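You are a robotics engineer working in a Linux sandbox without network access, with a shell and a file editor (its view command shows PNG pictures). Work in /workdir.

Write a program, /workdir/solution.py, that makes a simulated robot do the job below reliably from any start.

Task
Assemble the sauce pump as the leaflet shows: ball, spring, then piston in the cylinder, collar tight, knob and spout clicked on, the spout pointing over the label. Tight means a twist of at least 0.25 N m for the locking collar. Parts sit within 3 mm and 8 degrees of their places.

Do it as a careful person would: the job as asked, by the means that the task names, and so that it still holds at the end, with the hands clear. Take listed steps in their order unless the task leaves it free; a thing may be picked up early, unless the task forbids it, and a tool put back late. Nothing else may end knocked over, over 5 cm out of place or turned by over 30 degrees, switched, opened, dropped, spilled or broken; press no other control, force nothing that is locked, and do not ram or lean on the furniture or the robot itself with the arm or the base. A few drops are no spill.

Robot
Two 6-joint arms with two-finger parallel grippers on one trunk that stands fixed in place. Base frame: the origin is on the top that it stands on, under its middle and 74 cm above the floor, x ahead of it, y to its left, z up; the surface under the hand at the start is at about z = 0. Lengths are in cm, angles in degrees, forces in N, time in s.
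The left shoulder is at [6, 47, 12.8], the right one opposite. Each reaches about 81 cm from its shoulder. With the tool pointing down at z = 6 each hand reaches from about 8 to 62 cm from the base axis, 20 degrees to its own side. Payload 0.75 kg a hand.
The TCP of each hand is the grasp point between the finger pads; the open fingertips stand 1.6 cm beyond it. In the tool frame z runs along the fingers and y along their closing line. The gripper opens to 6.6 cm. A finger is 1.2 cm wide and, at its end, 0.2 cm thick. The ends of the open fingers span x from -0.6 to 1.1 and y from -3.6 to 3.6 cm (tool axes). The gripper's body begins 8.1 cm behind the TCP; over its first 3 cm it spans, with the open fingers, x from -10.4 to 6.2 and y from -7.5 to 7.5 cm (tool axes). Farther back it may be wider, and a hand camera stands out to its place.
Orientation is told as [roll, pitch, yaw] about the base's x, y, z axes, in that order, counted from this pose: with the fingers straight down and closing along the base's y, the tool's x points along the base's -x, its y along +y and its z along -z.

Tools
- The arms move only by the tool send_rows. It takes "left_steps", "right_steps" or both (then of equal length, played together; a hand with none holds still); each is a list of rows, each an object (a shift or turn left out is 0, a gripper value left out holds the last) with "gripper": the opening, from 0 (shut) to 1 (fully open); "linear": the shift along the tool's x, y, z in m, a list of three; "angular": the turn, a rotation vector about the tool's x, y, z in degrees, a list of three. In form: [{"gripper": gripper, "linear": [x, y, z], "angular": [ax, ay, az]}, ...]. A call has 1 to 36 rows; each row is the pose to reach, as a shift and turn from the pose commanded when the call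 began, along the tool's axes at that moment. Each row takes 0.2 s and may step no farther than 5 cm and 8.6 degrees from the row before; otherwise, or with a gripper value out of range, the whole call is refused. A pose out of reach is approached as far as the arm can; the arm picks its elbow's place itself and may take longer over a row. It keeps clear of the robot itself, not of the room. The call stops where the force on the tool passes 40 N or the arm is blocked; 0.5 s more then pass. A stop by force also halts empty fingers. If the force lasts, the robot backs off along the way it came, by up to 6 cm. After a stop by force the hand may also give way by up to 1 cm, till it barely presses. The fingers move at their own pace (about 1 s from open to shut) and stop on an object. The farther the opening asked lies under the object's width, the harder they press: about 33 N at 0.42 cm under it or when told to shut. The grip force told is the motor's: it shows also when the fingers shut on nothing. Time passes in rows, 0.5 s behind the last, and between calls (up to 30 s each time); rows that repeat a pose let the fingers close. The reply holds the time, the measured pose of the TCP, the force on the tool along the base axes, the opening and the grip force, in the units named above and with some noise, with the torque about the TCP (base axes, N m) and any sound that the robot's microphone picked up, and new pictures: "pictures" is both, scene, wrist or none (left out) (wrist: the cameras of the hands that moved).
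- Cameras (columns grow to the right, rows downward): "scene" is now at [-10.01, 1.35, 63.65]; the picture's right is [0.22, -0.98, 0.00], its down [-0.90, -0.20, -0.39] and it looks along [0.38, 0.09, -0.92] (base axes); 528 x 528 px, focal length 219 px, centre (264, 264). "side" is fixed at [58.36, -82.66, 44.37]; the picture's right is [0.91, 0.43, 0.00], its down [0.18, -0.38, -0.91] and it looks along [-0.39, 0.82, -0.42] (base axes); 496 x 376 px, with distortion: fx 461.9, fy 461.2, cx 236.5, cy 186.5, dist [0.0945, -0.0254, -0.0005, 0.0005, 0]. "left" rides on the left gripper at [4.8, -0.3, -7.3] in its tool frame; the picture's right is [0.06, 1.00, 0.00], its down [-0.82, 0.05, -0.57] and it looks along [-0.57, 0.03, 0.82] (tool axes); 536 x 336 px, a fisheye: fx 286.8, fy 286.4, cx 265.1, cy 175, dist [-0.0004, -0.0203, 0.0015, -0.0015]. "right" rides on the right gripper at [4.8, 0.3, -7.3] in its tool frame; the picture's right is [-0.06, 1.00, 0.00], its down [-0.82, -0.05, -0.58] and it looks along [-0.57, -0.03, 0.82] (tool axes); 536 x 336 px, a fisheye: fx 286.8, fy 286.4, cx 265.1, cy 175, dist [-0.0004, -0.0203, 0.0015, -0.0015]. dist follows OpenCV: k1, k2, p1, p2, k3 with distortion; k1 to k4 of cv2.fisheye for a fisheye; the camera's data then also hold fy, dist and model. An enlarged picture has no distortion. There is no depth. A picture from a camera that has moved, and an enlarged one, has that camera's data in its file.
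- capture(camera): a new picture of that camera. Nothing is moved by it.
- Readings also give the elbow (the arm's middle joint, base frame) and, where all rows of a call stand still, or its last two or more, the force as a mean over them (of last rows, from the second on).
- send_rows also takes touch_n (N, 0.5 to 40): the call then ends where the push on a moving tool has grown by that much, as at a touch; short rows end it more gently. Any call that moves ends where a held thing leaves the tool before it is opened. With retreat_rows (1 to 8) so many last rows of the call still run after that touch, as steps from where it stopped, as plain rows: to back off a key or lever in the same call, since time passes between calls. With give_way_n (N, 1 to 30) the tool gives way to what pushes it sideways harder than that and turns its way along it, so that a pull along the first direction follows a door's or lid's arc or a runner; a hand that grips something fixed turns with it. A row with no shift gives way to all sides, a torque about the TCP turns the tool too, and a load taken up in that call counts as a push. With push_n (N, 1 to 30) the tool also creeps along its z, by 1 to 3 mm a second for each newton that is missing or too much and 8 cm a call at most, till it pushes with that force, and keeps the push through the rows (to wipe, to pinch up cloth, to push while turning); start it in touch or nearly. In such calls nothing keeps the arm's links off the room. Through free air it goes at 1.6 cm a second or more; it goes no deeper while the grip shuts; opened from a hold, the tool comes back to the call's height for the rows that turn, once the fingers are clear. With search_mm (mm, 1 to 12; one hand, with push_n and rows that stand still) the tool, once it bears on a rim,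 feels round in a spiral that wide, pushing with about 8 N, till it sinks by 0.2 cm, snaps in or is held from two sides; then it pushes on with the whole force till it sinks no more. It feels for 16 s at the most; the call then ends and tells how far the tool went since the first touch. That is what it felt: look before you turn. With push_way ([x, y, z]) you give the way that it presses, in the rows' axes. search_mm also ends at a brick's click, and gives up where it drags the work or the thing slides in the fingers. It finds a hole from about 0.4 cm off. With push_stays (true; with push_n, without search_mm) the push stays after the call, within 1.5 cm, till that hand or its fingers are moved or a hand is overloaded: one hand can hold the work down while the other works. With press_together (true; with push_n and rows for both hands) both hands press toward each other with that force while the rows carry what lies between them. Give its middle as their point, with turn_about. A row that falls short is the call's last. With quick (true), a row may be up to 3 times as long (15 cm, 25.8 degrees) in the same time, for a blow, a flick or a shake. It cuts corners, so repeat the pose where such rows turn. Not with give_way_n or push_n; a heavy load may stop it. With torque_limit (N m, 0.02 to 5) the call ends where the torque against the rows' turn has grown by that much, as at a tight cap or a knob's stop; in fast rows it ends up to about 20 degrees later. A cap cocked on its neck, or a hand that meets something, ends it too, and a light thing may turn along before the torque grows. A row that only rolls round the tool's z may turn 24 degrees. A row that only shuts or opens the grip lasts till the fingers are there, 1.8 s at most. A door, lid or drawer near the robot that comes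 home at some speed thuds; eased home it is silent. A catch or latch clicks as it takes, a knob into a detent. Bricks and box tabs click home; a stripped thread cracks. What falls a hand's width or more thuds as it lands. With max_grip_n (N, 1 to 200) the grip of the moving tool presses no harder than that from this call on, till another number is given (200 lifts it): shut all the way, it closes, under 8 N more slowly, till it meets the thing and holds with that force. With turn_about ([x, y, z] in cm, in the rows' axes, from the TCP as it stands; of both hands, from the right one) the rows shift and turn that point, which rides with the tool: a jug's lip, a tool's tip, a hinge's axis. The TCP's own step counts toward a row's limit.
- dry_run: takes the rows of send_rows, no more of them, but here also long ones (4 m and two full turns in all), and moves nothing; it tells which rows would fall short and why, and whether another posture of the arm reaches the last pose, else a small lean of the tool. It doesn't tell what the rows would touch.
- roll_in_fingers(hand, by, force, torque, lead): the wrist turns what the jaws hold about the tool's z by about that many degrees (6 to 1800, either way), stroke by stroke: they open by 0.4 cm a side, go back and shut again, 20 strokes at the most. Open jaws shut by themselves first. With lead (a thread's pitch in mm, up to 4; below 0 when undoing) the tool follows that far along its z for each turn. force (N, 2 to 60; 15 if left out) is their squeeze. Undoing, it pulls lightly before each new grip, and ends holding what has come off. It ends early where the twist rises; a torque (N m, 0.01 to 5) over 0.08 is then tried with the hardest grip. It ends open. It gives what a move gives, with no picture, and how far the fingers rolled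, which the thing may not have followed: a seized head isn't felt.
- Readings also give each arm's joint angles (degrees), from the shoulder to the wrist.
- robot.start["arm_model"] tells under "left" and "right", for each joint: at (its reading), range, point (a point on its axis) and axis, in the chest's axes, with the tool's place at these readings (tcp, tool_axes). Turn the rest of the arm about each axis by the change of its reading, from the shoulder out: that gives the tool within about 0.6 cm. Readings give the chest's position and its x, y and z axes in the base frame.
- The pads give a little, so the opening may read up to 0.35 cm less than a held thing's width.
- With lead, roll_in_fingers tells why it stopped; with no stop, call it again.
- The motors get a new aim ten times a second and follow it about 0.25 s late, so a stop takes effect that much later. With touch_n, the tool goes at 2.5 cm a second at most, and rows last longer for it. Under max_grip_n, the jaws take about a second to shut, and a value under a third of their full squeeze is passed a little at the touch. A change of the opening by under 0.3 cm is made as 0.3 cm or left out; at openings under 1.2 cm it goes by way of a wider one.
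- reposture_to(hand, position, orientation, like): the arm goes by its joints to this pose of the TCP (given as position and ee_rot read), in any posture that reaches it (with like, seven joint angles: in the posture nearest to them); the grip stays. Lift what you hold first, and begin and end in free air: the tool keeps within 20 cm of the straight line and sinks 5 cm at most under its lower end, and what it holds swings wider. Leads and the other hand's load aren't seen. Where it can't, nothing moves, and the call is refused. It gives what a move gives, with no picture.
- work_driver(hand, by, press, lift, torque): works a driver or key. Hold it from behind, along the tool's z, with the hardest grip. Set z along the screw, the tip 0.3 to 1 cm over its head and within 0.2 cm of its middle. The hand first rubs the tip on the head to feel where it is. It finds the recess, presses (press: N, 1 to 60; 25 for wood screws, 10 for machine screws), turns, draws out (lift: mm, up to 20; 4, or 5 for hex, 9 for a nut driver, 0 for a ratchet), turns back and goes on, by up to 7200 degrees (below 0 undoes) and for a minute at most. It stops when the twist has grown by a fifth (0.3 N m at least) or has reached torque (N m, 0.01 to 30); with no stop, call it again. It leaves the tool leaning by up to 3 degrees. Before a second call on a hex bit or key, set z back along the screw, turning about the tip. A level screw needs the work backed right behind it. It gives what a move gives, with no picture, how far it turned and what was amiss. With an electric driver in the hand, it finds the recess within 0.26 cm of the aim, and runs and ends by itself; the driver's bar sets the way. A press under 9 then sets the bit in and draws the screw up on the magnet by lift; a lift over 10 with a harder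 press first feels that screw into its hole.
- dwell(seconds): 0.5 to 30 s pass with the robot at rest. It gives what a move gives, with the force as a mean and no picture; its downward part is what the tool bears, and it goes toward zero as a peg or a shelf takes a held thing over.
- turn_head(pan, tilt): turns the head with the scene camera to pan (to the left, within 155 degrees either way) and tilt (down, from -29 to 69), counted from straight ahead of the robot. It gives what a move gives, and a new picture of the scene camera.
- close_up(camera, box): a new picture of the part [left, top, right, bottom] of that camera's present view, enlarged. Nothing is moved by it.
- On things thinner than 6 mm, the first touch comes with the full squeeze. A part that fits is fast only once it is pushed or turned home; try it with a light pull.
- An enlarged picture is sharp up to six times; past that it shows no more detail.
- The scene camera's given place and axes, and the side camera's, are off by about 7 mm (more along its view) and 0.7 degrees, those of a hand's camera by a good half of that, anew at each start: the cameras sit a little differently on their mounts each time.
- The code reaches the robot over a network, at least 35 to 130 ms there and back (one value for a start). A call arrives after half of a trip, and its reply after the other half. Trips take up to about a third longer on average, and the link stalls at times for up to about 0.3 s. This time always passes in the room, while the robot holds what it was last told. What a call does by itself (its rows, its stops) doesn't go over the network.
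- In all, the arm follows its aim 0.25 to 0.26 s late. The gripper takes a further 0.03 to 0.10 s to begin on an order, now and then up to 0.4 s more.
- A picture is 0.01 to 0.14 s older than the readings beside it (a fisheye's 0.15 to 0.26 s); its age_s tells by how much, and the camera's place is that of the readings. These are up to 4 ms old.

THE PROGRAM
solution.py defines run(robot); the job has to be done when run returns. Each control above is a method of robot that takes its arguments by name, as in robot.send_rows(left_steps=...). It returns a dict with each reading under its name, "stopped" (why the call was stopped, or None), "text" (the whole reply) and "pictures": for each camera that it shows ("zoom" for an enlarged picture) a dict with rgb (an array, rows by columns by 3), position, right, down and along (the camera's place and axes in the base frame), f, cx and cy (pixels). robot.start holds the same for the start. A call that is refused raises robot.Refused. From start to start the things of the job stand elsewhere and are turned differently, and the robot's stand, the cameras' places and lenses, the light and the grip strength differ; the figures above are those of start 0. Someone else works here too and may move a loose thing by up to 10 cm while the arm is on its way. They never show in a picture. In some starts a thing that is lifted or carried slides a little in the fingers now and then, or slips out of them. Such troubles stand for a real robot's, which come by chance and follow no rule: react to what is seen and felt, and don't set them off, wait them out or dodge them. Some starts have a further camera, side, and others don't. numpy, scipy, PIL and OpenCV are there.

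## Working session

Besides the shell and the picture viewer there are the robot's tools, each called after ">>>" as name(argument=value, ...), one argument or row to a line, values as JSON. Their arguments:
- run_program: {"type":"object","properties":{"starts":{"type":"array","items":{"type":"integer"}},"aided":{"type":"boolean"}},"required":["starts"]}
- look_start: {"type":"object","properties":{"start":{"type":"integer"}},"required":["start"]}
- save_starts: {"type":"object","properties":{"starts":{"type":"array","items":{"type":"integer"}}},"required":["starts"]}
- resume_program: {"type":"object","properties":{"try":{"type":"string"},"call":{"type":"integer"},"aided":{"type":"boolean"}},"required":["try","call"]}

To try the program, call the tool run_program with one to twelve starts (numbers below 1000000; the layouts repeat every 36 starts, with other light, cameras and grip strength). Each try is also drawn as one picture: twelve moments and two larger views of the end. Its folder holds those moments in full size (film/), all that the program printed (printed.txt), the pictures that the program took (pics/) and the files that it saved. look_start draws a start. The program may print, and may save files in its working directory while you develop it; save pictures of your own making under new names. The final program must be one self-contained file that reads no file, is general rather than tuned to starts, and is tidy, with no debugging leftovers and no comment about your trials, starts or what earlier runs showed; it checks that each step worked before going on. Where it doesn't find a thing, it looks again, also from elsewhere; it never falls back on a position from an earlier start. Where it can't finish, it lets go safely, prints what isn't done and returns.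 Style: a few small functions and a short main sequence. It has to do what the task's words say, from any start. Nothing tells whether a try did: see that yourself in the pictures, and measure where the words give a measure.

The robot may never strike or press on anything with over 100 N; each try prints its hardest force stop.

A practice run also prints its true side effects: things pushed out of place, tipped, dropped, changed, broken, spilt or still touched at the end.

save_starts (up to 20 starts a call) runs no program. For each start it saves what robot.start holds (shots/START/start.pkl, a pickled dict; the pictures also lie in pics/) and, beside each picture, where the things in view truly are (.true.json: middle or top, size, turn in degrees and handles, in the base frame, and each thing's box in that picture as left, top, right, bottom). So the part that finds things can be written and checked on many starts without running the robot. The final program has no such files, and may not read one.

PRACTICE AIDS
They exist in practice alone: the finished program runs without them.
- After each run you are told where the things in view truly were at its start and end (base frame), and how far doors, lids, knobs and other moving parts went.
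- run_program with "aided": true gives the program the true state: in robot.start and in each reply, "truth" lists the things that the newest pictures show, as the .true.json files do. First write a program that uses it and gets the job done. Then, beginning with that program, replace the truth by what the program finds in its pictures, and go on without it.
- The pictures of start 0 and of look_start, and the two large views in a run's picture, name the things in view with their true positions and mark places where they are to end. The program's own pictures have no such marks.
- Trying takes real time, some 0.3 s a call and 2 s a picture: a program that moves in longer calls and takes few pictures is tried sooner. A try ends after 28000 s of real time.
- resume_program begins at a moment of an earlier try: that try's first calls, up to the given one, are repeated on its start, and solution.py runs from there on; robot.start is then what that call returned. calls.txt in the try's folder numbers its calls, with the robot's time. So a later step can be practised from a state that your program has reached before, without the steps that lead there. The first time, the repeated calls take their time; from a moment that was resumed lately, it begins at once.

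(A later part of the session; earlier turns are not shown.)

```bash
cd /workdir; cat src/60_steps.py
```

```text
# ---------------------------------------------------------------- handling things

BORNE = 11


def held(bench, arm):
    """The held part, as a group to look at.  It may have turned between the pads, and slid down."""
    lever = np.eye(6)
    lever[:3, 3:] = np.radians(np.cross(np.eye(3), arm.load.p - apply(arm.hand.T, (0.2, 0, 1))).T)
    play = spread([0.2, 0.08, 0.2], [1.5, 4, 3], arm.hand.T[:3, :3]) + spread(0.3 * UP, 0)
    arm.load.spread = (0.15 if arm.load.name == "ball" else 1 + bench.failures) * lever @ play @ lever.T
    return [arm.load]


def attach(body, parent):
    T, body.parent = body.T, parent
    body.T = T


def over_seat(bench, part, within):
    return part.name in SEATS and np.hypot(*(part.p - seats(bench, part.name)[0][:3, 3])[:2]) < within


def leave_in_seat(bench, part):
    """Takes it that the part has come to rest in its seat."""
    host, place, *_ = SEATS[part.name]
    attach(part, bench[host])
    part.local, part.spread = frame(place + RESTS_AT.get(part.name, 0) * UP, turn(z=yaw_of(part.local))), None


def close_on(bench, arm, part, grip, force):
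    """Brings the fingers round the part, steering by the hand's camera, and shuts them."""
    G, width, arm.opening = grip
    arm.grip(arm.opening)
    bench.travel(arm, part.T @ G @ back(6))
    group = lineage(part) + [body for body in bench.around(part) if body.name == "rack" and body.gap(part.middle[None])[0] < 4]
    if part.parent is None:
        part.spread = part.spread + spread([0.6, 0.6, 0], 0)
    for distance in (2.8, 1.6):
        if not look(bench, arm, group, margin=distance - 0.7):
            if part.parent is None and part.name != "stand":
                bench.forget(part)
            raise Trouble(f"the {part.name} is not where it was")
        arm.move(part.T @ G @ back(distance), 0.15, 2)
    for distance in (0.8, 0.3, 0, 0):
        T = part.T @ G @ back(distance)
        if arm.borne < BORNE or distance == 0.8:
            arm.move(raised(T, max(-0.06 - arm.room(T[None], [])[0], 0)), 0.08, 1)
    arm.held_width = arm.grip(0, force)
    if abs(arm.held_width - width + 0.1) > min(0.4, 0.55 * width):
        raise Trouble(f"the fingers missed the {part.name}")


def take(bench, arm, part, grip):
    if arm is None:
        raise Trouble(f"no hand gets at the {part.name}")
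    bench.tried.append(part.T @ grip[0])
    close_on(bench, arm, part, grip, FORCES.get(part.name, 200))
    attach(part, arm.hand)
    part.local[1, 3] -= apply(part.local, grip[0][:3, 3])[1]
    arm.load, arm.ready = part, False


def let_go(arm):
    """Opens the fingers and draws them back."""
    was = arm.width
    if arm.grip(max(arm.opening, was)) < min(arm.opening - 0.3, was + 0.8):
        arm.grip(was)
        arm.move(raised(arm.hand.T, 1.5), tries=1)
        arm.grip(arm.opening)
    if arm.load and arm.load.parent is arm.hand:
        attach(arm.load, None)
        arm.load.spread = ON_TABLE
    arm.load = None
    arm.move(next((T for d in (5, 3, 1.5) if np.isfinite(arm.strain(T := arm.hand.T @ back(d)))), arm.hand.T), tries=1)


def lift(bench, arm):
    """Lifts the hand, and what it holds, clear of everything."""
    poses = np.array([raised(arm.hand.T, dz) for dz in range(3, 16)])
    poses = poses[np.isfinite(arm.strain(poses))]
    if len(poses):
        room = np.minimum(arm.room(poses, bench.around(), loaded=True), 2.5)
        arm.move(poses[np.argmax(room - 0.05 * poses[:, 2, 3])], tries=1)


def lower(arm, T, guided=0.0):
    """Lowers the hand to T, or till something bears it, and returns how far it stays above.

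    Within the height `guided` above T the hand is not steered sideways any more.
    """
    lost, left = 0.0, arm.hand.p[2] - T[2, 3]
    while left > 0.12 and lost < 1.25:
        step = np.clip(left, 0.2, 0.35)
        arm.follow(arm.line(raised(T, left - step) if left > guided else raised(arm.hand.T, -step)))
        was, left = left, arm.hand.p[2] - T[2, 3]
        lost = max(0.85 * lost + step - (was - left), 0) if arm.borne < BORNE else np.inf
    return left


def set_down(bench, arm, T):
    """Puts the held part on the table, in the pose T."""
    part = arm.load
    bench.travel(arm, raised(T @ inv(part.local), 3))
    look(bench, arm, held(bench, arm))
    arm.move(raised(T @ inv(part.local), 1.2), 0.3)
    lower(arm, raised(T @ inv(part.local), -1.2))
    arm.press(1, 3)
    let_go(arm)
    part.T = frame(part.p * [1, 1, 0] + T[2, 3] * UP, T[:3, :3])


def put_away(bench, arm):
    """Puts the held part down at a free place: in a pose in which it rests, or else as it hangs from the hand."""
    part = arm.load
    hanging = [(T[:3, :3], 60.0) for T in postures(range(0, 360, 45), (-30, 0, 30)) @ part.local]
    poses, dues = free_places(bench, part, rests(part.name, ANY_WAY if part.name in ROUND else (0,)) + hanging)
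    set_down(bench, arm, poses[placings(bench, arm, part, (inv(part.local)[None], arm.width, arm.opening), poses, 2, dues)[1][0]])


def hand_over(bench, giver, G):
    """Passes the held part to the other hand, which takes it by the grip G."""
    part, taker = giver.load, bench.partner(giver)
    bench.travel(giver, plan_meeting(bench, giver, G))
    if not look(bench, giver, held(bench, giver)):
        raise Trouble(f"the {part.name} is not to be seen in the fingers")
    giver.hand.spread = giver.doubt() + spread(0.3, 0.5)
    take(bench, taker, part, (G, *GRIPS[part.name][0][1:]))
    let_go(giver)
    bench.park(giver)
    return taker


def pick(bench, part, choice):
    """Picks the part up as chosen; sets it down again or passes it on if that is its route.  Returns the arm that then has it."""
    _, arm, grip, route, sequel = choice
    take(bench, arm, part, grip)
    lift(bench, arm)
    if route == "table":
        return set_down(bench, arm, sequel)
    return hand_over(bench, arm, sequel) if route == "hand" else arm


def fetch(bench, name):
    """Gets the part into a hand that can bring it to its seat, and returns that arm."""
    arm = next((arm for arm in bench.arms if arm.load), None)
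    for _ in range(4):
        if arm is None:
            part = examine(bench, name)
            arm = pick(bench, part, plan(bench, part))
    if arm is None:
        raise Trouble(f"no grip suits the {name}")
    arm.ready = True
    return arm


def recover(bench):
    """After a failed step: frees the hands, but for a part that is ready for its seat, and looks over the table anew."""
    for arm in sorted(bench.arms, key=lambda arm: bool(arm.load)):
        part = arm.load
        if part and part.name in SEATS and part.parent is arm.hand:
            lost = arm.grip(0, FORCES.get(part.name, 200)) < 0.5 * arm.held_width
            if part.snapped or lost and arm.ready and over_seat(bench, part, 2):
                leave_in_seat(bench, part)
            elif lost:
                attach(bench.things.pop(part.name), None)
        if not (part and part.name in SEATS and part.parent is arm.hand):
            let_go(arm)
        lift(bench, arm)
    survey(bench)
    for arm in bench.arms:
        if arm.load and not arm.ready:
            put_away(bench, arm)
            survey(bench)


# ---------------------------------------------------------------- the steps of the job

# part: how far it may lie off its seat sideways, upward and by tilt, and how much play it has there sideways, by tilt and by turn
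FITS = {
    "jar": ((0.6, 0.8, 2.5), (0.05, 0.1, 0.5)), "lid": ((0.55, 0.55, 2.2), (0.15, 0.1, 1.5)), "cylinder": ((0.4, 0.4, 5), (0.06, 0.3, 0.1)),
    "piston": ((0.4, 0.6, 8), (0.05, 1.5, 0.1)), "collar": ((0.5, 0.45, 6), (0.1, 0.5, 0.1)), "knob": ((0.5, 0.45, 8), (0.05, 1, 0.1)),
    "spout": ((0.4, 0.45, 8), (0.05, 1, 2)),
}


def lean_in(bench, arm, rim):
    """Dips one corner of the held jar under the pose `rim`, slides it into the stand's corner and levels the jar."""
    paths, tip = [], arm.load.local[:3, 3]
    for way in itertools.product((1, -1), (1, -1), (0,)):
        corner = frame(np.multiply(way, [*CORE, 0]) + way)
        tipped = corner @ frame(R=turn(*np.cross(UP, 12 * unit(np.divide(way, [*CORE, 1]))))) @ inv(corner)
        steps = ((-0.5, 1, tipped), (-0.5, -0.9, tipped), (0.25, -0.9, tipped), (0.35, -0.9, np.eye(4)), (0, -1.5, np.eye(4)))
        paths.append(np.array([rim @ frame(np.multiply(shift, way) + height * UP) @ lean @ inv(arm.load.local) for shift, height, lean in steps]))
    above, dipped, *onward = min(paths, key=lambda path: np.max(arm.strain(path) + crowding(arm.room(path, bench.around()), -0.3)))
    arm.move(above, 0.12, 3, tip)
    lower(arm, dipped)
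    for T in onward:
        arm.move(T, 0.12, 1, tip)


def rub_in(arm, T):
    """Lowers the held lid toward T and circles with it on the jar's rim, so that it drops in."""
    pressed = raised(T, max(lower(arm, T) - 0.7, 0))
    arm.follow(arm.aim(np.array([frame(0.35 * turn(z=a)[:, 0]) @ pressed for a in range(0, 361, 30)] + [pressed])))


def sink(arm, T, guided):
    """Lowers the held part to T.  Where it catches on a rim, it feels round for its hole."""
    name = arm.load.name
    for searches in range(0 if name in ("jar", "lid", "ball") else 3, -1, -1):
        if arm.load.snapped or lower(arm, T, guided) < (1.3 if name in LARGE else 0.4 if name in CLICKED else 0.8):
            return
        if searches:
            arm.press(3, 3, search_mm=4)
    raise Trouble(f"the {name} does not go in")


def insert(bench, arm, again=True):
    """Brings the held part into its seat, as far as the height at which it is let go.  If it has turned in the fingers, it plans again."""
    part, gripped = arm.load, arm.load.local
    host, _, entry, low, _ = SEATS[part.name]
    guide = bench["piston" if part.name == "collar" else host]
    cost, (k,) = placings(bench, arm, part, (inv(part.local)[None], arm.width, arm.width), raised(seats(bench, part.name), low), entry - low)
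    if not np.isfinite(cost[0]):
        arm.ready = False
        raise Trouble(f"the {part.name} sits badly in the fingers")

    def goal(height):
        seat = seats(bench, part.name)[k]
        if part.name == "collar":
            seat[:2, 3] = apply(guide.T, 7.8 * UP)[:2]
        return raised(seat, height) @ inv(part.local)

    ring = apply(goal(entry) @ part.local, (hull := part.hull())[hull[:, 2] < hull[:, 2].min() + 1])
    bench.travel(arm, lookout(bench, arm, goal(entry + 2.5), lineage(guide)[:2], ring))
    if not look(bench, arm, lineage(guide), held(bench, arm), with_head=True):
        arm.ready = bench.failures % 3 < 2
        bench.tried.append(arm.hand.T)
        raise Trouble(f"the {part.name} or the {guide.name} is not to be seen")
    if again and angle(gripped[:3, 2], part.local[:3, 2]) > 9:
        return insert(bench, arm, False)
    arm.move(raised(goal(entry + 2.5), max(arm.hand.p[2] - goal(entry + 2.5)[2, 3], 0) / 2), 0.3)
    arm.move(goal(entry + 2.0), 0.2)
    lower(arm, goal(entry + 1.0))
    look(bench, arm, held(bench, arm) + lineage(guide), with_head=True)
    while arm.room(goal(low)[None], bench.around())[0] < 0 and low < entry - 0.3:
        low += 0.1
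    if part.name == "jar":
        lean_in(bench, arm, goal(entry) @ part.local)
    else:
        arm.move(goal(entry + 0.6), 0.08, 3, part.local[:3, 3])
    if part.name == "lid":
        rub_in(arm, goal(low))
    sink(arm, goal(low), entry - low - 0.5)
    if part.name == "spout" and not part.snapped:
        if not look(bench, arm, held(bench, arm) + lineage(guide), with_head=True) or not over_seat(bench, part, 0.35):
            raise Trouble("the spout has missed its port")
        arm.move(goal(part.p[2] - seats(bench, "spout")[0][2, 3]), 0.8, 2, part.local[:3, 3])


def set_straight(bench, part, ways):
    """Takes hold of a part that stands askew or loose in its seat, and sets it right without drawing it out.  Returns the arm."""
    _, arm, grip, *_ = best_grip(bench, part, to_seat(bench, part, ways))
    part.spread = spread(0.15, 4)
    take(bench, arm, part, grip)
    seat, local = min(seats(bench, part.name), key=lambda T: np.linalg.norm(offset(T, part.T)[3:])), part.local
    height = max(part.p[2] - seat[2, 3], 0)
    leave_in_seat(bench, part)
    arm.move(raised(seat, height) @ inv(local), 0.1, 3, local[:3, 3])
    sink(arm, raised(seat, SEATS[part.name][3]) @ inv(local), 2)
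    part.T = seat
    return arm


def click(arm):
    """Pushes the held part home, harder and harder till it is heard to snap."""
    for force in (4, 10, 16, 20, 24, 28):
        if not arm.load.snapped:
            arm.press(force)
    arm.press(1)


def inspect(bench, part, height):
    """Whether the part sits in its seat at that height; None if it is not to be seen there."""
    (sideways, upward, tilt), (play, wobble, twist) = FITS[part.name]
    place, verdict = np.add(SEATS[part.name][1], height * UP), None
    for sides, doubt in ((slanted(35, 45), 1), (slanted(15, 55, azimuths=range(15, 360, 60)), 6)):
        part.spread = doubt * spread([0.2, 0.2, 0.4], [3, 3, 3 if part.name in ROUND else 5])
        arm = approach(bench, bench.arms, part.middle, sides, 24)
        if arm and look(bench, arm, lineage(part), margin=1.5):
            miss, slant, yaw, verdict = part.local[:3, 3] - place, angle(part.local[:3, 2], UP), yaw_of(part.local), False
            askew = part.name == "spout" and abs(offset(seats(bench, "spout")[0], part.T)[5]) > 4.5
            if np.hypot(*miss[:2]) < sideways and abs(miss[2]) < upward and slant < tilt and not askew:
                part.local, part.spread = frame(place + miss * [0.7, 0.7, 0], turn(z=yaw)), spread([play, play, 0.02], [wobble, wobble, twist])
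                return True
    part.spread = spread(0.3, 3)
    return verdict


def look_into(bench, part):
    """Whether the ball or spring is in the cylinder; None if not.  The bore's bottom is black, but for the ball in the middle and the spring round it."""
    cylinder = bench["cylinder"]
    rings = [MODELS["cylinder"][0].ring(r, z, 36)[0] for r, z in ((0.3, 1.9) if part.name == "ball" else (0.95, 2.4), (1.11, 8.5))]
    arm = approach(bench, bench.arms, apply(cylinder.T, 10.8 * UP), UP[None], 14)
    for _ in range(4 * bool(arm)):
        view = look(bench, arm, lineage(cylinder), margin=0.3)
        if view and np.hypot(*apply(inv(cylinder.T), view.eye)[:2]) < 0.6:
            bottom, wall = (np.median(view.colours(view.project(apply(cylinder.T, P))).mean(1)) for P in rings)
            if bottom > 0.7 * wall:
                return True
        arm.move(frame((apply(cylinder.T, 24.8 * UP) - arm.wide().eye) * [1, 1, 0]) @ arm.hand.T, 0.1, 2)
    return None


def is_home(bench, part):
    """Whether the part is in its place; None if it is not to be seen there."""
    verdict = inspect(bench, part, RESTS_AT.get(part.name, 0)) if part.name in FITS else look_into(bench, part)
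    if part.name in CLICKED and not part.snapped:
        verdict = verdict and bench.failures > 2
    bench.fitted += [part.name] * bool(verdict)
    return verdict


def put_in(bench, name):
    """Takes one part to its seat, and checks that it is there.  A part that was left there before is looked at first."""
    part = bench.things.get(name)
    if part in bench.pump():
        verdict = is_home(bench, part)
        if verdict:
            return
        if verdict is None:
            del bench.things[name]
    if name in CLICKED and part in bench.pump() and over_seat(bench, part, 0.8) and angle(part.T[:3, 2], UP) < 15:
        if name == "spout" and part.snapped:
            let_go(set_straight(bench, part, [SPOUT_LEVER]))
        arm = set_straight(bench, part, GRIPS[name])
    else:
        arm = fetch(bench, name)
        insert(bench, arm)
    leave_in_seat(bench, arm.load)
    if name in CLICKED:
        click(arm)
    let_go(arm)
    if not is_home(bench, bench[name]):
        raise Trouble(f"the {name} does not sit right")


def stroke_room(bench, arm, collar):
    """The cost of turning the collar with this arm, the hand's pose where a stroke begins, and how far it may go."""
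    T, angles = frame(apply(collar.T, 2.0 * UP), TOOL_DOWN), np.arange(-100, 101, 10)
    poses = T @ about(2, angles - arm.aim(T)[5])
    free = np.isfinite(arm.strain(poses @ back(6))) & (arm.room(poses, bench.around(collar), 6.2) > 0.5)
    first, count = max(((k, np.argmin(np.r_[free[k:], False])) for k in range(len(angles))), key=lambda run: run[1])
    return arm.strain(poses[12]) + 300 / max(10 * count - 30, 1e-3), poses[first], min(10 * count - 10, 175)


def twist(arm):
    """Turns on in small steps till the collar resists enough, and returns the greatest twist that it bore."""
    twists = [0.0]
    while len(twists) < 20 and twists[-1] < 0.5 and arm.width > arm.held_width - 0.3:
        twists.append(arm.roll(1.9, 2)[arm.name + "_ft_torque"][2])
    return max(twists)


def tighten(bench):
    """Runs the collar down with a light grip, which slips before anything comes to harm, and then draws it tight."""
    collar = bench["collar"]
    (cost, T, stroke), arm = min([(stroke_room(bench, arm, collar), arm) for arm in bench.arms], key=lambda pair: pair[0][0])
    if cost > 100:
        raise Trouble("there is no room to turn the collar")
    close_on(bench, arm, collar, (inv(collar.T) @ T, 5.0, 6.6), 15)
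    home, seated, tight = arm.q, False, False
    for _ in range(int(2600 / stroke)):
        tight = seated and twist(arm) > 0.42
        if tight:
            break
        arm.press(1, 3)
        seated = not seated and bool(arm.roll(stroke, 10, torque_limit=0.3)["stopped"])
        arm.grip(6.6)
        arm.roll(home[5] - arm.q[5], 20)
        arm.move(arm.true(home), 0.1, 2)
        arm.held_width = arm.grip(0, 200 if seated else 15)
    let_go(arm)
    collar.local = frame(SEATS["collar"][1])
    if not tight or not inspect(bench, collar, 0):
        raise Trouble("the collar is not tight")


def drag_grips(stand, shift):
    """Pinches of the stand's wall on the line through its middle: the one for pulling and the one for pushing it."""
    way = stand.T[:3, :3].T @ shift
    way = way[:2] / np.max(np.abs(way[:2]) / np.add(CORE, 1.9))
    point = np.where(np.abs(way) > np.add(CORE, 1.89), way, np.clip(way, 0.4 - np.array(CORE), np.array(CORE) - 0.4))
    return [wall_grips(*sign * point, 7.5, 0.8) for sign in (1, -1)]


def bring_near(bench):
    """Slides the stand to where the arms reach it well, unless it stands there already."""
    for _ in range(5):
        stand, (shift, blockers) = bench["stand"], plan_shift(bench)
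        lane = Body("lane", [Block(np.vstack([stand.corners(), stand.corners() + shift]))], np.eye(4))
        if blockers:
            pick(bench, blockers[0], best_grip(bench, blockers[0], to_table(bench, blockers[0], avoid=[lane])))
            continue
        if not shift.any():
            return
        goal = (frame(shift) @ stand.T)[None]
        _, arm, grip, *_ = best_grip(bench, stand, [(arm, way, due + placings(bench, arm, stand, way, goal, 2)[0], "slide", way[0])
                                                    for arm in bench.arms for way, due in zip(drag_grips(stand, shift), (0, 4))])
        if arm is None:
            return
        take(bench, arm, stand, grip)
        arm.move(frame(shift) @ arm.hand.T, 1, 2)
        let_go(arm)
        stand.T, stand.spread = frame(stand.p * [1, 1, 0], turn(z=yaw_of(stand.T))), spread([1, 1, 0.04], [0.2, 0.2, 6])
        found = approach(bench, [arm], stand.middle, slanted(0, 20), 28) and look(bench, arm, [stand], margin=4)
        stand.spread = ON_TABLE
        if not found:
            raise Trouble("the stand is not where it was slid to")


def get_ready(bench):
    survey(bench)
    examine(bench, "stand")
    for arm in bench.arms:
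        look_at_fingers(arm)
        get_bearings(bench, arm)
    find_label(bench)


def persist(bench, step, *args):
    """Does one step, and tries again where it goes wrong.  Returns whether it is done."""
    bench.tried, bench.phantoms = [], []
    for bench.failures in range(8):
        try:
            if bench.failures:
                recover(bench)
            step(bench, *args)
            return True
        except (Trouble, ValueError, LookupError) as trouble:
            print(f"Trouble: {trouble}.")
    return False


def give_up(bench):
    """Puts down what the hands hold, and takes them out of the way."""
    for arm in bench.arms:
        arm.ready = False
    persist(bench, recover)


def run(robot):
    bench = Bench(robot)
    steps = [("finding the things", get_ready), ("bringing the stand within reach", bring_near)]
    for name in SEATS:
        steps += [(f"fitting the {name}", put_in, name)] + [("tightening the collar", tighten)] * (name == "collar")
    while steps and persist(bench, *steps[0][1:]):
        steps.pop(0)
    if steps:
        give_up(bench)
    persist(bench, Bench.rest)
    print("Not done: " + ", ".join(step[0] for step in steps) + "." if steps else "The pump is assembled.")
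```

```bash
cd /workdir; cat src/[0-9]*.py > solution.py; python3 -m py_compile solution.py && wc -l solution.py; grep -n -i -E "truth|open\(|pickle|dbg|debug|imwrite|print\(|start [0-9]|trial" solution.py; python3 -m pyflakes solution.py 2>&1 | head; cp solution.py keep/solution_060.py; rm -rf keep/src_060; cp -r src keep/src_060
```

```text
2044 solution.py
2023:            print(f"Trouble: {trouble}.")
2044:    print("Not done: " + ", ".join(step[0] for step in steps) + "." if steps else "The pump is assembled.")
python3.13: No module named pyflakes
```

>>> run_program(
  starts=[200,201,202,203,204,205,206,207,208,209,210,211],
  aided=false,
)

```text
start 200: the program ran to its end; ended at 982 s after 585 calls; force stops 0; side effects: none; picture: runs/060_start200/film.png
truly, at the start (base frame, cm): sauce pump stand middle [24.7, -5.8, 4.3], turned 142.0 degrees; sauce jar middle [47.0, 10.2, 4.3], turned -132.0 degrees; pump lid middle [20.5, 21.3, 1.6], turned 16.0 degrees; pump cylinder middle [38.1, -27.0, 5.4], turned 119.0 degrees; valve ball middle [28.5, -28.0, 2.8], turned -90.0 degrees; pump spring middle [41.2, -15.9, 2.4], turned 141.0 degrees; pump piston middle [35.9, -19.5, 3.9], turned 154.0 degrees; locking collar middle [40.8, 39.1, 1.4], turned -90.0 degrees; plunger knob middle [43.1, 30.7, 1.4], turned 177.0 degrees; pump spout middle [18.5, -38.4, 0.9], turned 91.0 degrees; leaflet middle [56.1, -37.3, 13.3], turned -89.0 degrees
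truly, at the end (base frame, cm): sauce pump stand middle [24.7, -5.8, 4.3], turned 142.0 degrees; sauce jar middle [24.7, -5.9, 5.7], turned 140.0 degrees; pump lid middle [24.6, -6.0, 10.9], turned 139.0 degrees; pump cylinder middle [23.5, -7.4, 8.2], turned 119.0 degrees; valve ball middle [23.5, -7.4, 4.0], turned -82.0 degrees; pump spring middle [23.4, -7.4, 7.6], turned 135.0 degrees; pump piston middle [23.5, -7.3, 13.9], turned -158.0 degrees; locking collar middle [23.5, -7.4, 12.8], turned -129.0 degrees; plunger knob middle [23.5, -7.3, 18.1], turned 49.0 degrees; pump spout middle [28.8, -1.0, 13.5], turned 142.0 degrees; tined rotor middle [31.0, 85.5, 6.1], turned -90.0 degrees; leaflet middle [56.1, -37.3, 13.3], turned -89.0 degrees
The pump is assembled.

start 201: the program ran to its end; ended at 1061 s after 670 calls; force stops 0; side effects: none; picture: runs/060_start201/film.png
truly, at the start (base frame, cm): sauce pump stand middle [20.8, 30.9, 4.3], turned -40.0 degrees; sauce jar middle [20.9, 7.6, 4.3], turned -84.0 degrees; pump lid middle [48.0, 31.8, 1.6], turned 18.0 degrees; pump cylinder middle [15.2, -35.0, 5.4], turned -140.0 degrees; valve ball middle [28.5, -18.0, 2.8], turned -90.0 degrees; pump spring middle [17.5, -13.7, 2.4], turned 107.0 degrees; pump piston middle [32.5, -35.1, 3.9], turned -147.0 degrees; locking collar middle [32.1, 47.7, 1.4], turned -108.0 degrees; plunger knob middle [35.3, 37.4, 1.4], turned 93.0 degrees; pump spout middle [32.8, -8.1, 0.9], turned 46.0 degrees; leaflet middle [59.4, -19.7, 13.3], turned -94.0 degrees
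truly, at the end (base frame, cm): sauce pump stand middle [24.6, 12.3, 4.3], turned -39.0 degrees; sauce jar middle [24.6, 12.4, 5.7], turned 140.0 degrees; pump lid middle [24.6, 12.4, 10.9], turned -41.0 degrees; pump cylinder middle [25.8, 13.8, 8.2], turned 81.0 degrees; valve ball middle [25.8, 13.8, 4.0], turned -27.0 degrees; pump spring middle [25.8, 13.8, 7.6], turned 147.0 degrees; pump piston middle [25.8, 13.7, 13.9], turned -147.0 degrees; locking collar middle [25.8, 13.8, 12.8], turned -85.0 degrees; plunger knob middle [25.9, 13.6, 18.1], turned 47.0 degrees; pump spout middle [20.3, 7.5, 13.5], turned -41.0 degrees; tined rotor middle [31.0, 95.5, 6.1], turned -90.0 degrees
Trouble: the left arm was stopped: stopped in row 5 (left hand): the held thing left the tool; the commanded pose is now the measured one.
The pump is assembled.

start 202: the program ran to its end; ended at 1234 s after 721 calls; force stops 2, the hardest at 45 N; side effects: none; picture: runs/060_start202/film.png
truly, at the start (base frame, cm): sauce pump stand middle [23.6, 12.2, 4.3], turned 15.0 degrees; sauce jar middle [40.7, 18.8, 4.3], turned -179.0 degrees; pump lid middle [19.5, 31.2, 1.6], turned -50.0 degrees; pump cylinder middle [24.0, -9.9, 5.4], turned -13.0 degrees; valve ball middle [28.5, -18.0, 2.8], turned -90.0 degrees; pump spring middle [36.9, -21.4, 2.4], turned -117.0 degrees; pump piston middle [9.9, -33.1, 3.9], turned 50.0 degrees; locking collar middle [34.0, 38.2, 1.4], turned 122.0 degrees; plunger knob middle [42.6, 53.4, 1.4], turned 106.0 degrees; pump spout middle [23.5, -39.9, 0.9], turned 131.0 degrees; leaflet middle [54.3, -23.8, 13.3], turned -95.0 degrees
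truly, at the end (base frame, cm): sauce pump stand middle [23.6, 12.2, 4.3], turned 15.0 degrees; sauce jar middle [23.6, 12.2, 5.7], turned -167.0 degrees; pump lid middle [23.6, 12.3, 10.9], turned 12.0 degrees; pump cylinder middle [23.2, 14.1, 8.2], turned 15.0 degrees; valve ball middle [23.2, 14.1, 4.0], turned -1.0 degrees; pump spring middle [23.3, 14.1, 7.6], turned -120.0 degrees; pump piston middle [23.2, 14.0, 13.9], turned -87.0 degrees; locking collar middle [23.2, 14.1, 12.8], turned 65.0 degrees; plunger knob middle [23.2, 14.0, 18.1], turned 33.0 degrees; pump spout middle [25.1, 6.0, 13.5], turned 14.0 degrees; tined rotor middle [31.0, 95.5, 6.1], turned -90.0 degrees
Trouble: the right arm was stopped: stopped in row 1 (right hand): the force on the tool passed its limit at 45 N (the readings are from after the stop); the commanded pose is now the measured one.
Trouble: the right arm was stopped: stopped in row 1 (right hand): the force on the tool passed its limit at 45 N (the readings are from after the stop); the commanded pose is now the measured one.
The pump is assembled.

start 203: the program ran to its end; ended at 1029 s after 625 calls; force stops 0; side effects: none; picture: runs/060_start203/film.png
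truly, at the start (base frame, cm): sauce pump stand middle [28.6, 9.3, 4.3], turned 88.0 degrees; sauce jar middle [2.5, 16.6, 4.3], turned 19.0 degrees; pump lid middle [33.3, 39.3, 1.6], turned -145.0 degrees; pump cylinder middle [34.0, -8.3, 5.4], turned -150.0 degrees; valve ball middle [23.5, -13.0, 2.8], turned -90.0 degrees; pump spring middle [12.0, -23.2, 2.4], turned 97.0 degrees; pump piston middle [29.2, -41.4, 3.9], turned -158.0 degrees; locking collar middle [25.0, 54.4, 1.4], turned -8.0 degrees; plunger knob middle [44.1, 55.4, 1.4], turned 145.0 degrees; pump spout middle [12.8, -6.1, 0.9], turned 116.0 degrees; leaflet middle [50.9, -17.5, 13.3], turned -97.0 degrees
truly, at the end (base frame, cm): sauce pump stand middle [28.6, 9.3, 4.3], turned 88.0 degrees; sauce jar middle [28.7, 9.3, 5.7], turned 86.0 degrees; pump lid middle [28.7, 9.3, 10.9], turned 85.0 degrees; pump cylinder middle [27.0, 9.4, 8.2], turned 176.0 degrees; valve ball middle [27.0, 9.4, 4.0], turned -70.0 degrees; pump spring middle [27.0, 9.4, 7.6], turned 0.0 degrees; pump piston middle [27.0, 9.5, 13.9], turned -38.0 degrees; locking collar middle [27.0, 9.5, 12.8], turned -158.0 degrees; plunger knob middle [26.9, 9.6, 18.1], turned 68.0 degrees; pump spout middle [35.2, 8.8, 13.5], turned 87.0 degrees
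Trouble: the collar is not where it was.
The pump is assembled.

start 204: the program ran to its end; ended at 978 s after 617 calls; force stops 0; side effects: none; picture: runs/060_start204/film.png
truly, at the start (base frame, cm): sauce pump stand middle [19.6, -3.2, 4.3], turned 131.0 degrees; sauce jar middle [36.2, 16.2, 4.3], turned -102.0 degrees; pump lid middle [29.6, 33.5, 1.6], turned -63.0 degrees; pump cylinder middle [35.1, -5.9, 5.4], turned 159.0 degrees; valve ball middle [28.5, -23.0, 2.8], turned -90.0 degrees; pump spring middle [19.0, -17.9, 2.4], turned -116.0 degrees; pump piston middle [37.8, -35.2, 3.9], turned 108.0 degrees; locking collar middle [13.0, 18.5, 1.4], turned -75.0 degrees; plunger knob middle [32.4, 46.1, 1.4], turned -174.0 degrees; pump spout middle [37.1, -24.0, 0.9], turned 101.0 degrees; leaflet middle [56.5, -28.0, 13.3], turned -96.0 degrees
truly, at the end (base frame, cm): sauce pump stand middle [18.9, -2.9, 4.3], turned 126.0 degrees; sauce jar middle [18.8, -2.9, 5.7], turned 124.0 degrees; pump lid middle [18.8, -2.9, 10.9], turned 123.0 degrees; pump cylinder middle [17.3, -3.9, 8.2], turned -141.0 degrees; valve ball middle [17.3, -3.9, 4.0], turned -12.0 degrees; pump spring middle [17.4, -3.9, 7.6], turned -79.0 degrees; pump piston middle [17.3, -3.8, 13.9], turned -115.0 degrees; locking collar middle [17.3, -3.9, 12.8], turned -86.0 degrees; plunger knob middle [17.3, -3.8, 18.1], turned 132.0 degrees; pump spout middle [24.2, 0.7, 13.5], turned 125.0 degrees; tined rotor middle [31.0, 90.5, 6.1], turned -90.0 degrees; leaflet middle [56.5, -28.0, 13.3], turned -96.0 degrees
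The pump is assembled.

start 205: the program ran to its end; ended at 934 s after 598 calls; force stops 0; side effects: none; picture: runs/060_start205/film.png
truly, at the start (base frame, cm): sauce pump stand middle [22.5, 8.2, 4.3], turned -125.0 degrees; sauce jar middle [41.6, 13.2, 4.3], turned -98.0 degrees; pump lid middle [44.0, 32.2, 1.6], turned -60.0 degrees; pump cylinder middle [22.5, -33.7, 5.4], turned 166.0 degrees; valve ball middle [28.5, -18.0, 2.8], turned -90.0 degrees; pump spring middle [46.0, -3.7, 2.4], turned 164.0 degrees; pump piston middle [36.9, -16.8, 3.9], turned 58.0 degrees; locking collar middle [27.2, 46.8, 1.4], turned 167.0 degrees; plunger knob middle [24.4, 39.0, 1.4], turned 63.0 degrees; pump spout middle [37.3, -28.8, 0.9], turned -90.0 degrees; leaflet middle [60.8, -19.1, 13.3], turned -89.0 degrees
truly, at the end (base frame, cm): sauce pump stand middle [22.5, 8.2, 4.3], turned -125.0 degrees; sauce jar middle [22.5, 8.2, 5.7], turned -127.0 degrees; pump lid middle [22.5, 8.2, 10.9], turned -129.0 degrees; pump cylinder middle [24.0, 7.0, 8.2], turned 157.0 degrees; valve ball middle [24.0, 7.0, 4.0], turned -65.0 degrees; pump spring middle [23.9, 7.0, 7.6], turned -160.0 degrees; pump piston middle [23.9, 7.0, 13.9], turned 136.0 degrees; locking collar middle [23.9, 7.0, 12.8], turned -154.0 degrees; plunger knob middle [24.0, 7.0, 18.1], turned 42.0 degrees; pump spout middle [17.4, 12.2, 13.5], turned -127.0 degrees; tined rotor middle [31.0, 95.5, 6.1], turned -90.0 degrees
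The pump is assembled.

start 206: the program ran to its end; ended at 1576 s after 768 calls; force stops 0; side effects: none; picture: runs/060_start206/film.png
truly, at the start (base frame, cm): sauce pump stand middle [27.1, 12.3, 4.3], turned -92.0 degrees; sauce jar middle [39.0, -5.2, 4.3], turned -180.0 degrees; pump lid middle [10.5, 29.4, 1.6], turned -96.0 degrees; pump cylinder middle [8.8, -23.8, 5.4], turned -134.0 degrees; valve ball middle [28.5, -18.0, 2.8], turned -90.0 degrees; pump spring middle [39.5, 10.5, 2.4], turned -41.0 degrees; pump piston middle [34.2, -34.5, 3.9], turned 157.0 degrees; locking collar middle [31.8, 39.1, 1.4], turned -85.0 degrees; plunger knob middle [21.5, 44.8, 1.4], turned 166.0 degrees; pump spout middle [10.7, -30.6, 0.9], turned 45.0 degrees; leaflet middle [59.1, -19.6, 13.3], turned -83.0 degrees
truly, at the end (base frame, cm): sauce pump stand middle [27.1, 12.3, 4.3], turned -92.0 degrees; sauce jar middle [27.2, 12.3, 5.7], turned -91.0 degrees; pump lid middle [27.4, 12.4, 10.9], turned -90.0 degrees; pump cylinder middle [29.2, 12.4, 8.2], turned 151.0 degrees; valve ball middle [29.2, 12.4, 4.0], turned -54.0 degrees; pump spring middle [56.5, 4.2, 1.0], turned -20.0 degrees; pump piston middle [25.1, 13.7, 11.2], turned -4.0 degrees; locking collar middle [31.8, 39.1, 1.4], turned -85.0 degrees; plunger knob middle [21.5, 44.8, 1.4], turned 166.0 degrees; pump spout middle [10.7, -30.6, 0.9], turned 45.0 degrees; tined rotor middle [31.0, 95.5, 6.1], turned -90.0 degrees
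Trouble: the piston does not sit right.
Trouble: the piston is not where it was.
Trouble: the piston is not to be found.
Trouble: the piston is not to be found.
Trouble: the piston is not where it was.
Trouble: the piston is not to be found.
Trouble: no hand gets at the piston.
Trouble: the piston is not to be found.
Not done: fitting the piston, fitting the collar, tightening the collar, fitting the knob, fitting the spout.

start 207: the program ran to its end; ended at 976 s after 606 calls; force stops 0; side effects: none; picture: runs/060_start207/film.png
truly, at the start (base frame, cm): sauce pump stand middle [19.0, 25.8, 4.3], turned -94.0 degrees; sauce jar middle [36.4, 20.0, 4.3], turned 10.0 degrees; pump lid middle [47.3, 48.6, 1.6], turned -118.0 degrees; pump cylinder middle [25.4, 1.0, 5.4], turned -111.0 degrees; valve ball middle [28.5, -18.0, 2.8], turned -90.0 degrees; pump spring middle [39.3, -2.3, 2.4], turned 50.0 degrees; pump piston middle [29.1, -44.6, 3.9], turned -114.0 degrees; locking collar middle [28.6, 43.9, 1.4], turned -82.0 degrees; plunger knob middle [15.7, 9.3, 1.4], turned -44.0 degrees; pump spout middle [18.3, -14.9, 0.9], turned 35.0 degrees; leaflet middle [56.8, -17.4, 13.3], turned -83.0 degrees
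truly, at the end (base frame, cm): sauce pump stand middle [21.7, 19.1, 4.3], turned -94.0 degrees; sauce jar middle [21.8, 19.0, 5.7], turned 84.0 degrees; pump lid middle [21.8, 19.0, 10.9], turned -98.0 degrees; pump cylinder middle [23.6, 18.7, 8.2], turned -51.0 degrees; pump spring middle [23.7, 18.8, 7.6], turned 64.0 degrees; pump piston middle [23.5, 18.7, 13.9], turned -115.0 degrees; locking collar middle [23.6, 18.8, 12.8], turned -116.0 degrees; plunger knob middle [23.5, 18.7, 18.1], turned 42.0 degrees; pump spout middle [15.4, 19.8, 13.5], turned -96.0 degrees
The pump is assembled.

start 208: the program ran to its end; ended at 1053 s after 644 calls; force stops 0; side effects: none; picture: runs/060_start208/film.png
truly, at the start (base frame, cm): sauce pump stand middle [34.8, 10.5, 4.3], turned 118.0 degrees; sauce jar middle [23.9, 55.1, 4.3], turned 112.0 degrees; pump lid middle [23.3, 34.6, 1.6], turned -98.0 degrees; pump cylinder middle [36.8, -30.9, 5.4], turned 119.0 degrees; valve ball middle [28.5, -18.0, 2.8], turned -90.0 degrees; pump spring middle [35.8, -8.3, 2.4], turned -118.0 degrees; pump piston middle [10.7, -14.6, 3.9], turned -141.0 degrees; locking collar middle [36.6, 34.0, 1.4], turned 138.0 degrees; plunger knob middle [48.7, 43.1, 1.4], turned -124.0 degrees; pump spout middle [29.7, -42.8, 0.9], turned 167.0 degrees; leaflet middle [55.7, -22.4, 13.3], turned -75.0 degrees
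truly, at the end (base frame, cm): sauce pump stand middle [34.6, 10.6, 4.3], turned 116.0 degrees; sauce jar middle [34.7, 10.7, 5.7], turned 114.0 degrees; pump lid middle [34.7, 10.8, 10.9], turned 113.0 degrees; pump cylinder middle [33.0, 10.1, 8.2], turned -159.0 degrees; valve ball middle [33.0, 10.1, 4.0], turned -96.0 degrees; pump spring middle [33.0, 10.1, 7.6], turned -140.0 degrees; pump piston middle [33.0, 10.1, 13.9], turned 154.0 degrees; locking collar middle [33.0, 10.1, 12.8], turned 44.0 degrees; plunger knob middle [33.0, 10.1, 18.1], turned -173.0 degrees; pump spout middle [40.6, 13.4, 13.5], turned 115.0 degrees; tined rotor middle [31.0, 95.5, 6.1], turned -90.0 degrees
Trouble: the jar is not where it was.
The pump is assembled.

start 209: the program ran to its end; ended at 1054 s after 669 calls; force stops 0; side effects: none; picture: runs/060_start209/film.png
truly, at the start (base frame, cm): sauce pump stand middle [24.2, -0.1, 4.3], turned 92.0 degrees; sauce jar middle [25.3, 12.4, 4.3], turned -93.0 degrees; pump lid middle [15.6, 27.0, 1.6], turned -90.0 degrees; pump cylinder middle [5.6, -19.0, 5.4], turned -137.0 degrees; valve ball middle [23.5, -23.0, 2.8], turned -90.0 degrees; pump spring middle [32.7, -16.9, 2.4], turned 180.0 degrees; pump piston middle [11.2, 1.7, 3.9], turned -39.0 degrees; locking collar middle [36.0, 30.5, 1.4], turned 99.0 degrees; plunger knob middle [1.8, 30.6, 1.4], turned 148.0 degrees; pump spout middle [1.0, -13.0, 0.9], turned 73.0 degrees; leaflet middle [49.1, -27.5, 13.3], turned -85.0 degrees
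truly, at the end (base frame, cm): sauce pump stand middle [23.9, -2.6, 4.3], turned 92.0 degrees; sauce jar middle [23.9, -2.8, 5.7], turned -88.0 degrees; pump lid middle [23.8, -2.8, 10.9], turned 91.0 degrees; pump cylinder middle [22.0, -2.9, 8.2], turned 158.0 degrees; valve ball middle [22.0, -2.9, 4.0], turned -95.0 degrees; pump spring middle [22.0, -2.9, 7.6], turned 125.0 degrees; pump piston middle [22.0, -2.9, 13.9], turned -128.0 degrees; locking collar middle [22.0, -2.8, 12.8], turned -47.0 degrees; plunger knob middle [22.0, -2.9, 18.1], turned -145.0 degrees; pump spout middle [30.3, -2.7, 13.5], turned 92.0 degrees; leaflet middle [49.1, -27.5, 13.3], turned -85.0 degrees
The pump is assembled.

start 210: the program ran to its end; ended at 1020 s after 612 calls; force stops 0; side effects: none; picture: runs/060_start210/film.png
truly, at the start (base frame, cm): sauce pump stand middle [24.5, -2.0, 4.3], turned -137.0 degrees; sauce jar middle [34.0, 21.8, 4.3], turned -21.0 degrees; pump lid middle [51.2, 22.2, 1.6], turned -175.0 degrees; pump cylinder middle [45.6, 5.7, 5.4], turned -69.0 degrees; valve ball middle [28.5, -28.0, 2.8], turned -90.0 degrees; pump spring middle [34.6, -50.4, 2.4], turned 176.0 degrees; pump piston middle [34.0, -15.7, 3.9], turned 164.0 degrees; locking collar middle [11.6, 20.0, 1.4], turned 72.0 degrees; plunger knob middle [20.2, 43.3, 1.4], turned -40.0 degrees; pump spout middle [33.6, -37.5, 0.9], turned 20.0 degrees; leaflet middle [55.4, -31.3, 13.3], turned -95.0 degrees
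truly, at the end (base frame, cm): sauce pump stand middle [24.5, -2.0, 4.3], turned -137.0 degrees; sauce jar middle [24.5, -2.1, 5.7], turned 43.0 degrees; pump lid middle [24.4, -2.2, 10.9], turned -138.0 degrees; pump cylinder middle [25.6, -3.4, 8.2], turned -104.0 degrees; valve ball middle [25.6, -3.4, 4.0], turned -68.0 degrees; pump spring middle [25.6, -3.5, 7.6], turned -58.0 degrees; pump piston middle [25.7, -3.4, 13.9], turned -171.0 degrees; locking collar middle [25.6, -3.5, 12.8], turned 128.0 degrees; plunger knob middle [25.7, -3.4, 18.1], turned 19.0 degrees; pump spout middle [20.1, 2.7, 13.5], turned -138.0 degrees; tined rotor middle [31.0, 85.5, 6.1], turned -90.0 degrees; leaflet middle [55.4, -31.3, 13.3], turned -95.0 degrees
The pump is assembled.

start 211: the program ran to its end; ended at 1087 s after 652 calls; force stops 0; side effects: none; picture: runs/060_start211/film.png
truly, at the start (base frame, cm): sauce pump stand middle [16.6, -6.6, 4.3], turned 108.0 degrees; sauce jar middle [24.6, 13.0, 4.3], turned 127.0 degrees; pump lid middle [19.7, 33.3, 1.6], turned -159.0 degrees; pump cylinder middle [26.5, -53.4, 5.4], turned 1.0 degrees; valve ball middle [28.5, -28.0, 2.8], turned -90.0 degrees; pump spring middle [37.9, -25.0, 2.4], turned 12.0 degrees; pump piston middle [21.3, -21.4, 3.9], turned -93.0 degrees; locking collar middle [55.2, 16.0, 1.4], turned -24.0 degrees; plunger knob middle [46.9, 37.2, 1.4], turned -114.0 degrees; pump spout middle [36.8, -40.2, 0.9], turned -56.0 degrees; leaflet middle [55.7, -20.0, 13.3], turned -83.0 degrees
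truly, at the end (base frame, cm): sauce pump stand middle [22.0, -5.1, 4.3], turned 108.0 degrees; sauce jar middle [22.0, -5.2, 5.7], turned 107.0 degrees; pump lid middle [21.9, -5.3, 10.9], turned 105.0 degrees; pump cylinder middle [20.2, -5.8, 8.2], turned 72.0 degrees; pump spring middle [20.2, -5.8, 7.6], turned 109.0 degrees; pump piston middle [20.1, -5.8, 13.9], turned -46.0 degrees; locking collar middle [20.2, -5.8, 12.8], turned -105.0 degrees; plunger knob middle [20.0, -5.8, 18.1], turned 112.0 degrees; pump spout middle [28.2, -3.5, 13.5], turned 107.0 degrees; tined rotor middle [31.0, 85.5, 6.1], turned -90.0 degrees
The pump is assembled.
```

View /workdir/runs/060_start206/film.png

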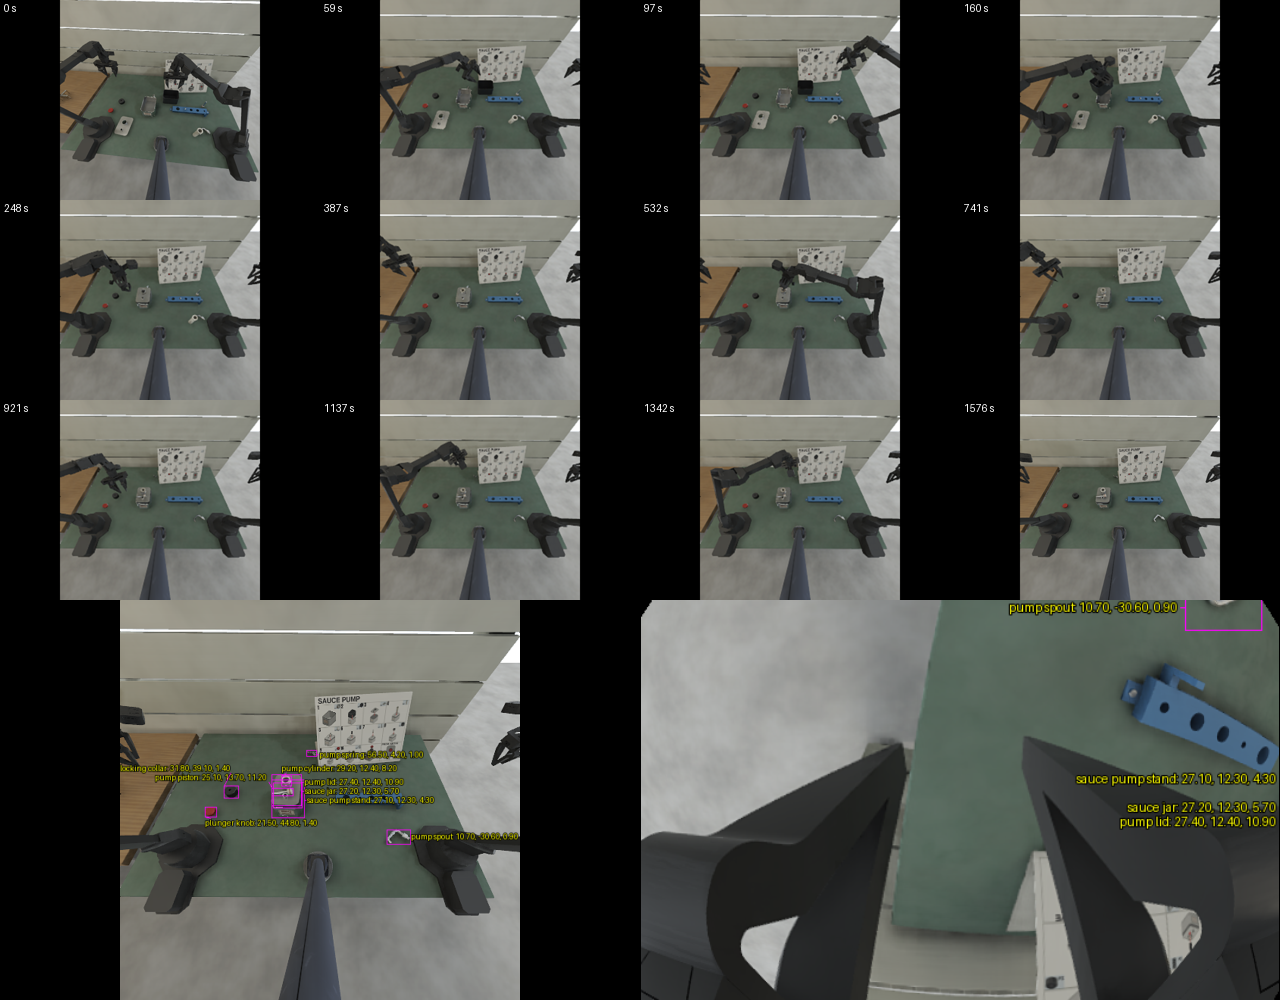

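```bash
cd /workdir; ls runs/060_start206 runs/060_start206/film; ls runs/060_start206/pics | wc -l; head -c 600 runs/060_start206/calls.txt; grep -n -i -E "heard|thud|snap|pop|stopped" runs/060_start206/calls.txt | head -40
```

```text
runs/060_start206:
calls.txt
film
film.png
pics
printed.txt
solution.py

runs/060_start206/film:
00_0s.png
01_59s.png
02_97s.png
03_160s.png
04_248s.png
05_387s.png
06_532s.png
07_741s.png
08_921s.png
09_1137s.png
10_1342s.png
11_1576s.png
416
1 3.4 s send_rows
2 5.1 s send_rows
3 8.5 s send_rows
4 11.8 s send_rows
5 15.2 s send_rows
6 18.5 s send_rows
7 19.3 s send_rows
8 20.4 s turn_head
9 20.4 s close_up
10 20.5 s close_up
11 20.5 s close_up
12 20.6 s close_up
13 20.6 s close_up
14 20.7 s close_up
15 20.7 s close_up
16 20.8 s close_up
17 39.4 s capture
18 44.2 s send_rows
19 47.3 s send_rows
20 47.4 s close_up
21 50.9 s send_rows
22 52.4 s send_rows
23 52.5 s close_up
24 56.1 s send_rows
25 58.6 s send_rows
26 58.7 s close_up
27 58.9 s capture
28 63.6 s send_rows
29 67.0 s send_rows
30 70.3 s send_rows
31 72.7 s send_rows
32 76.0
```

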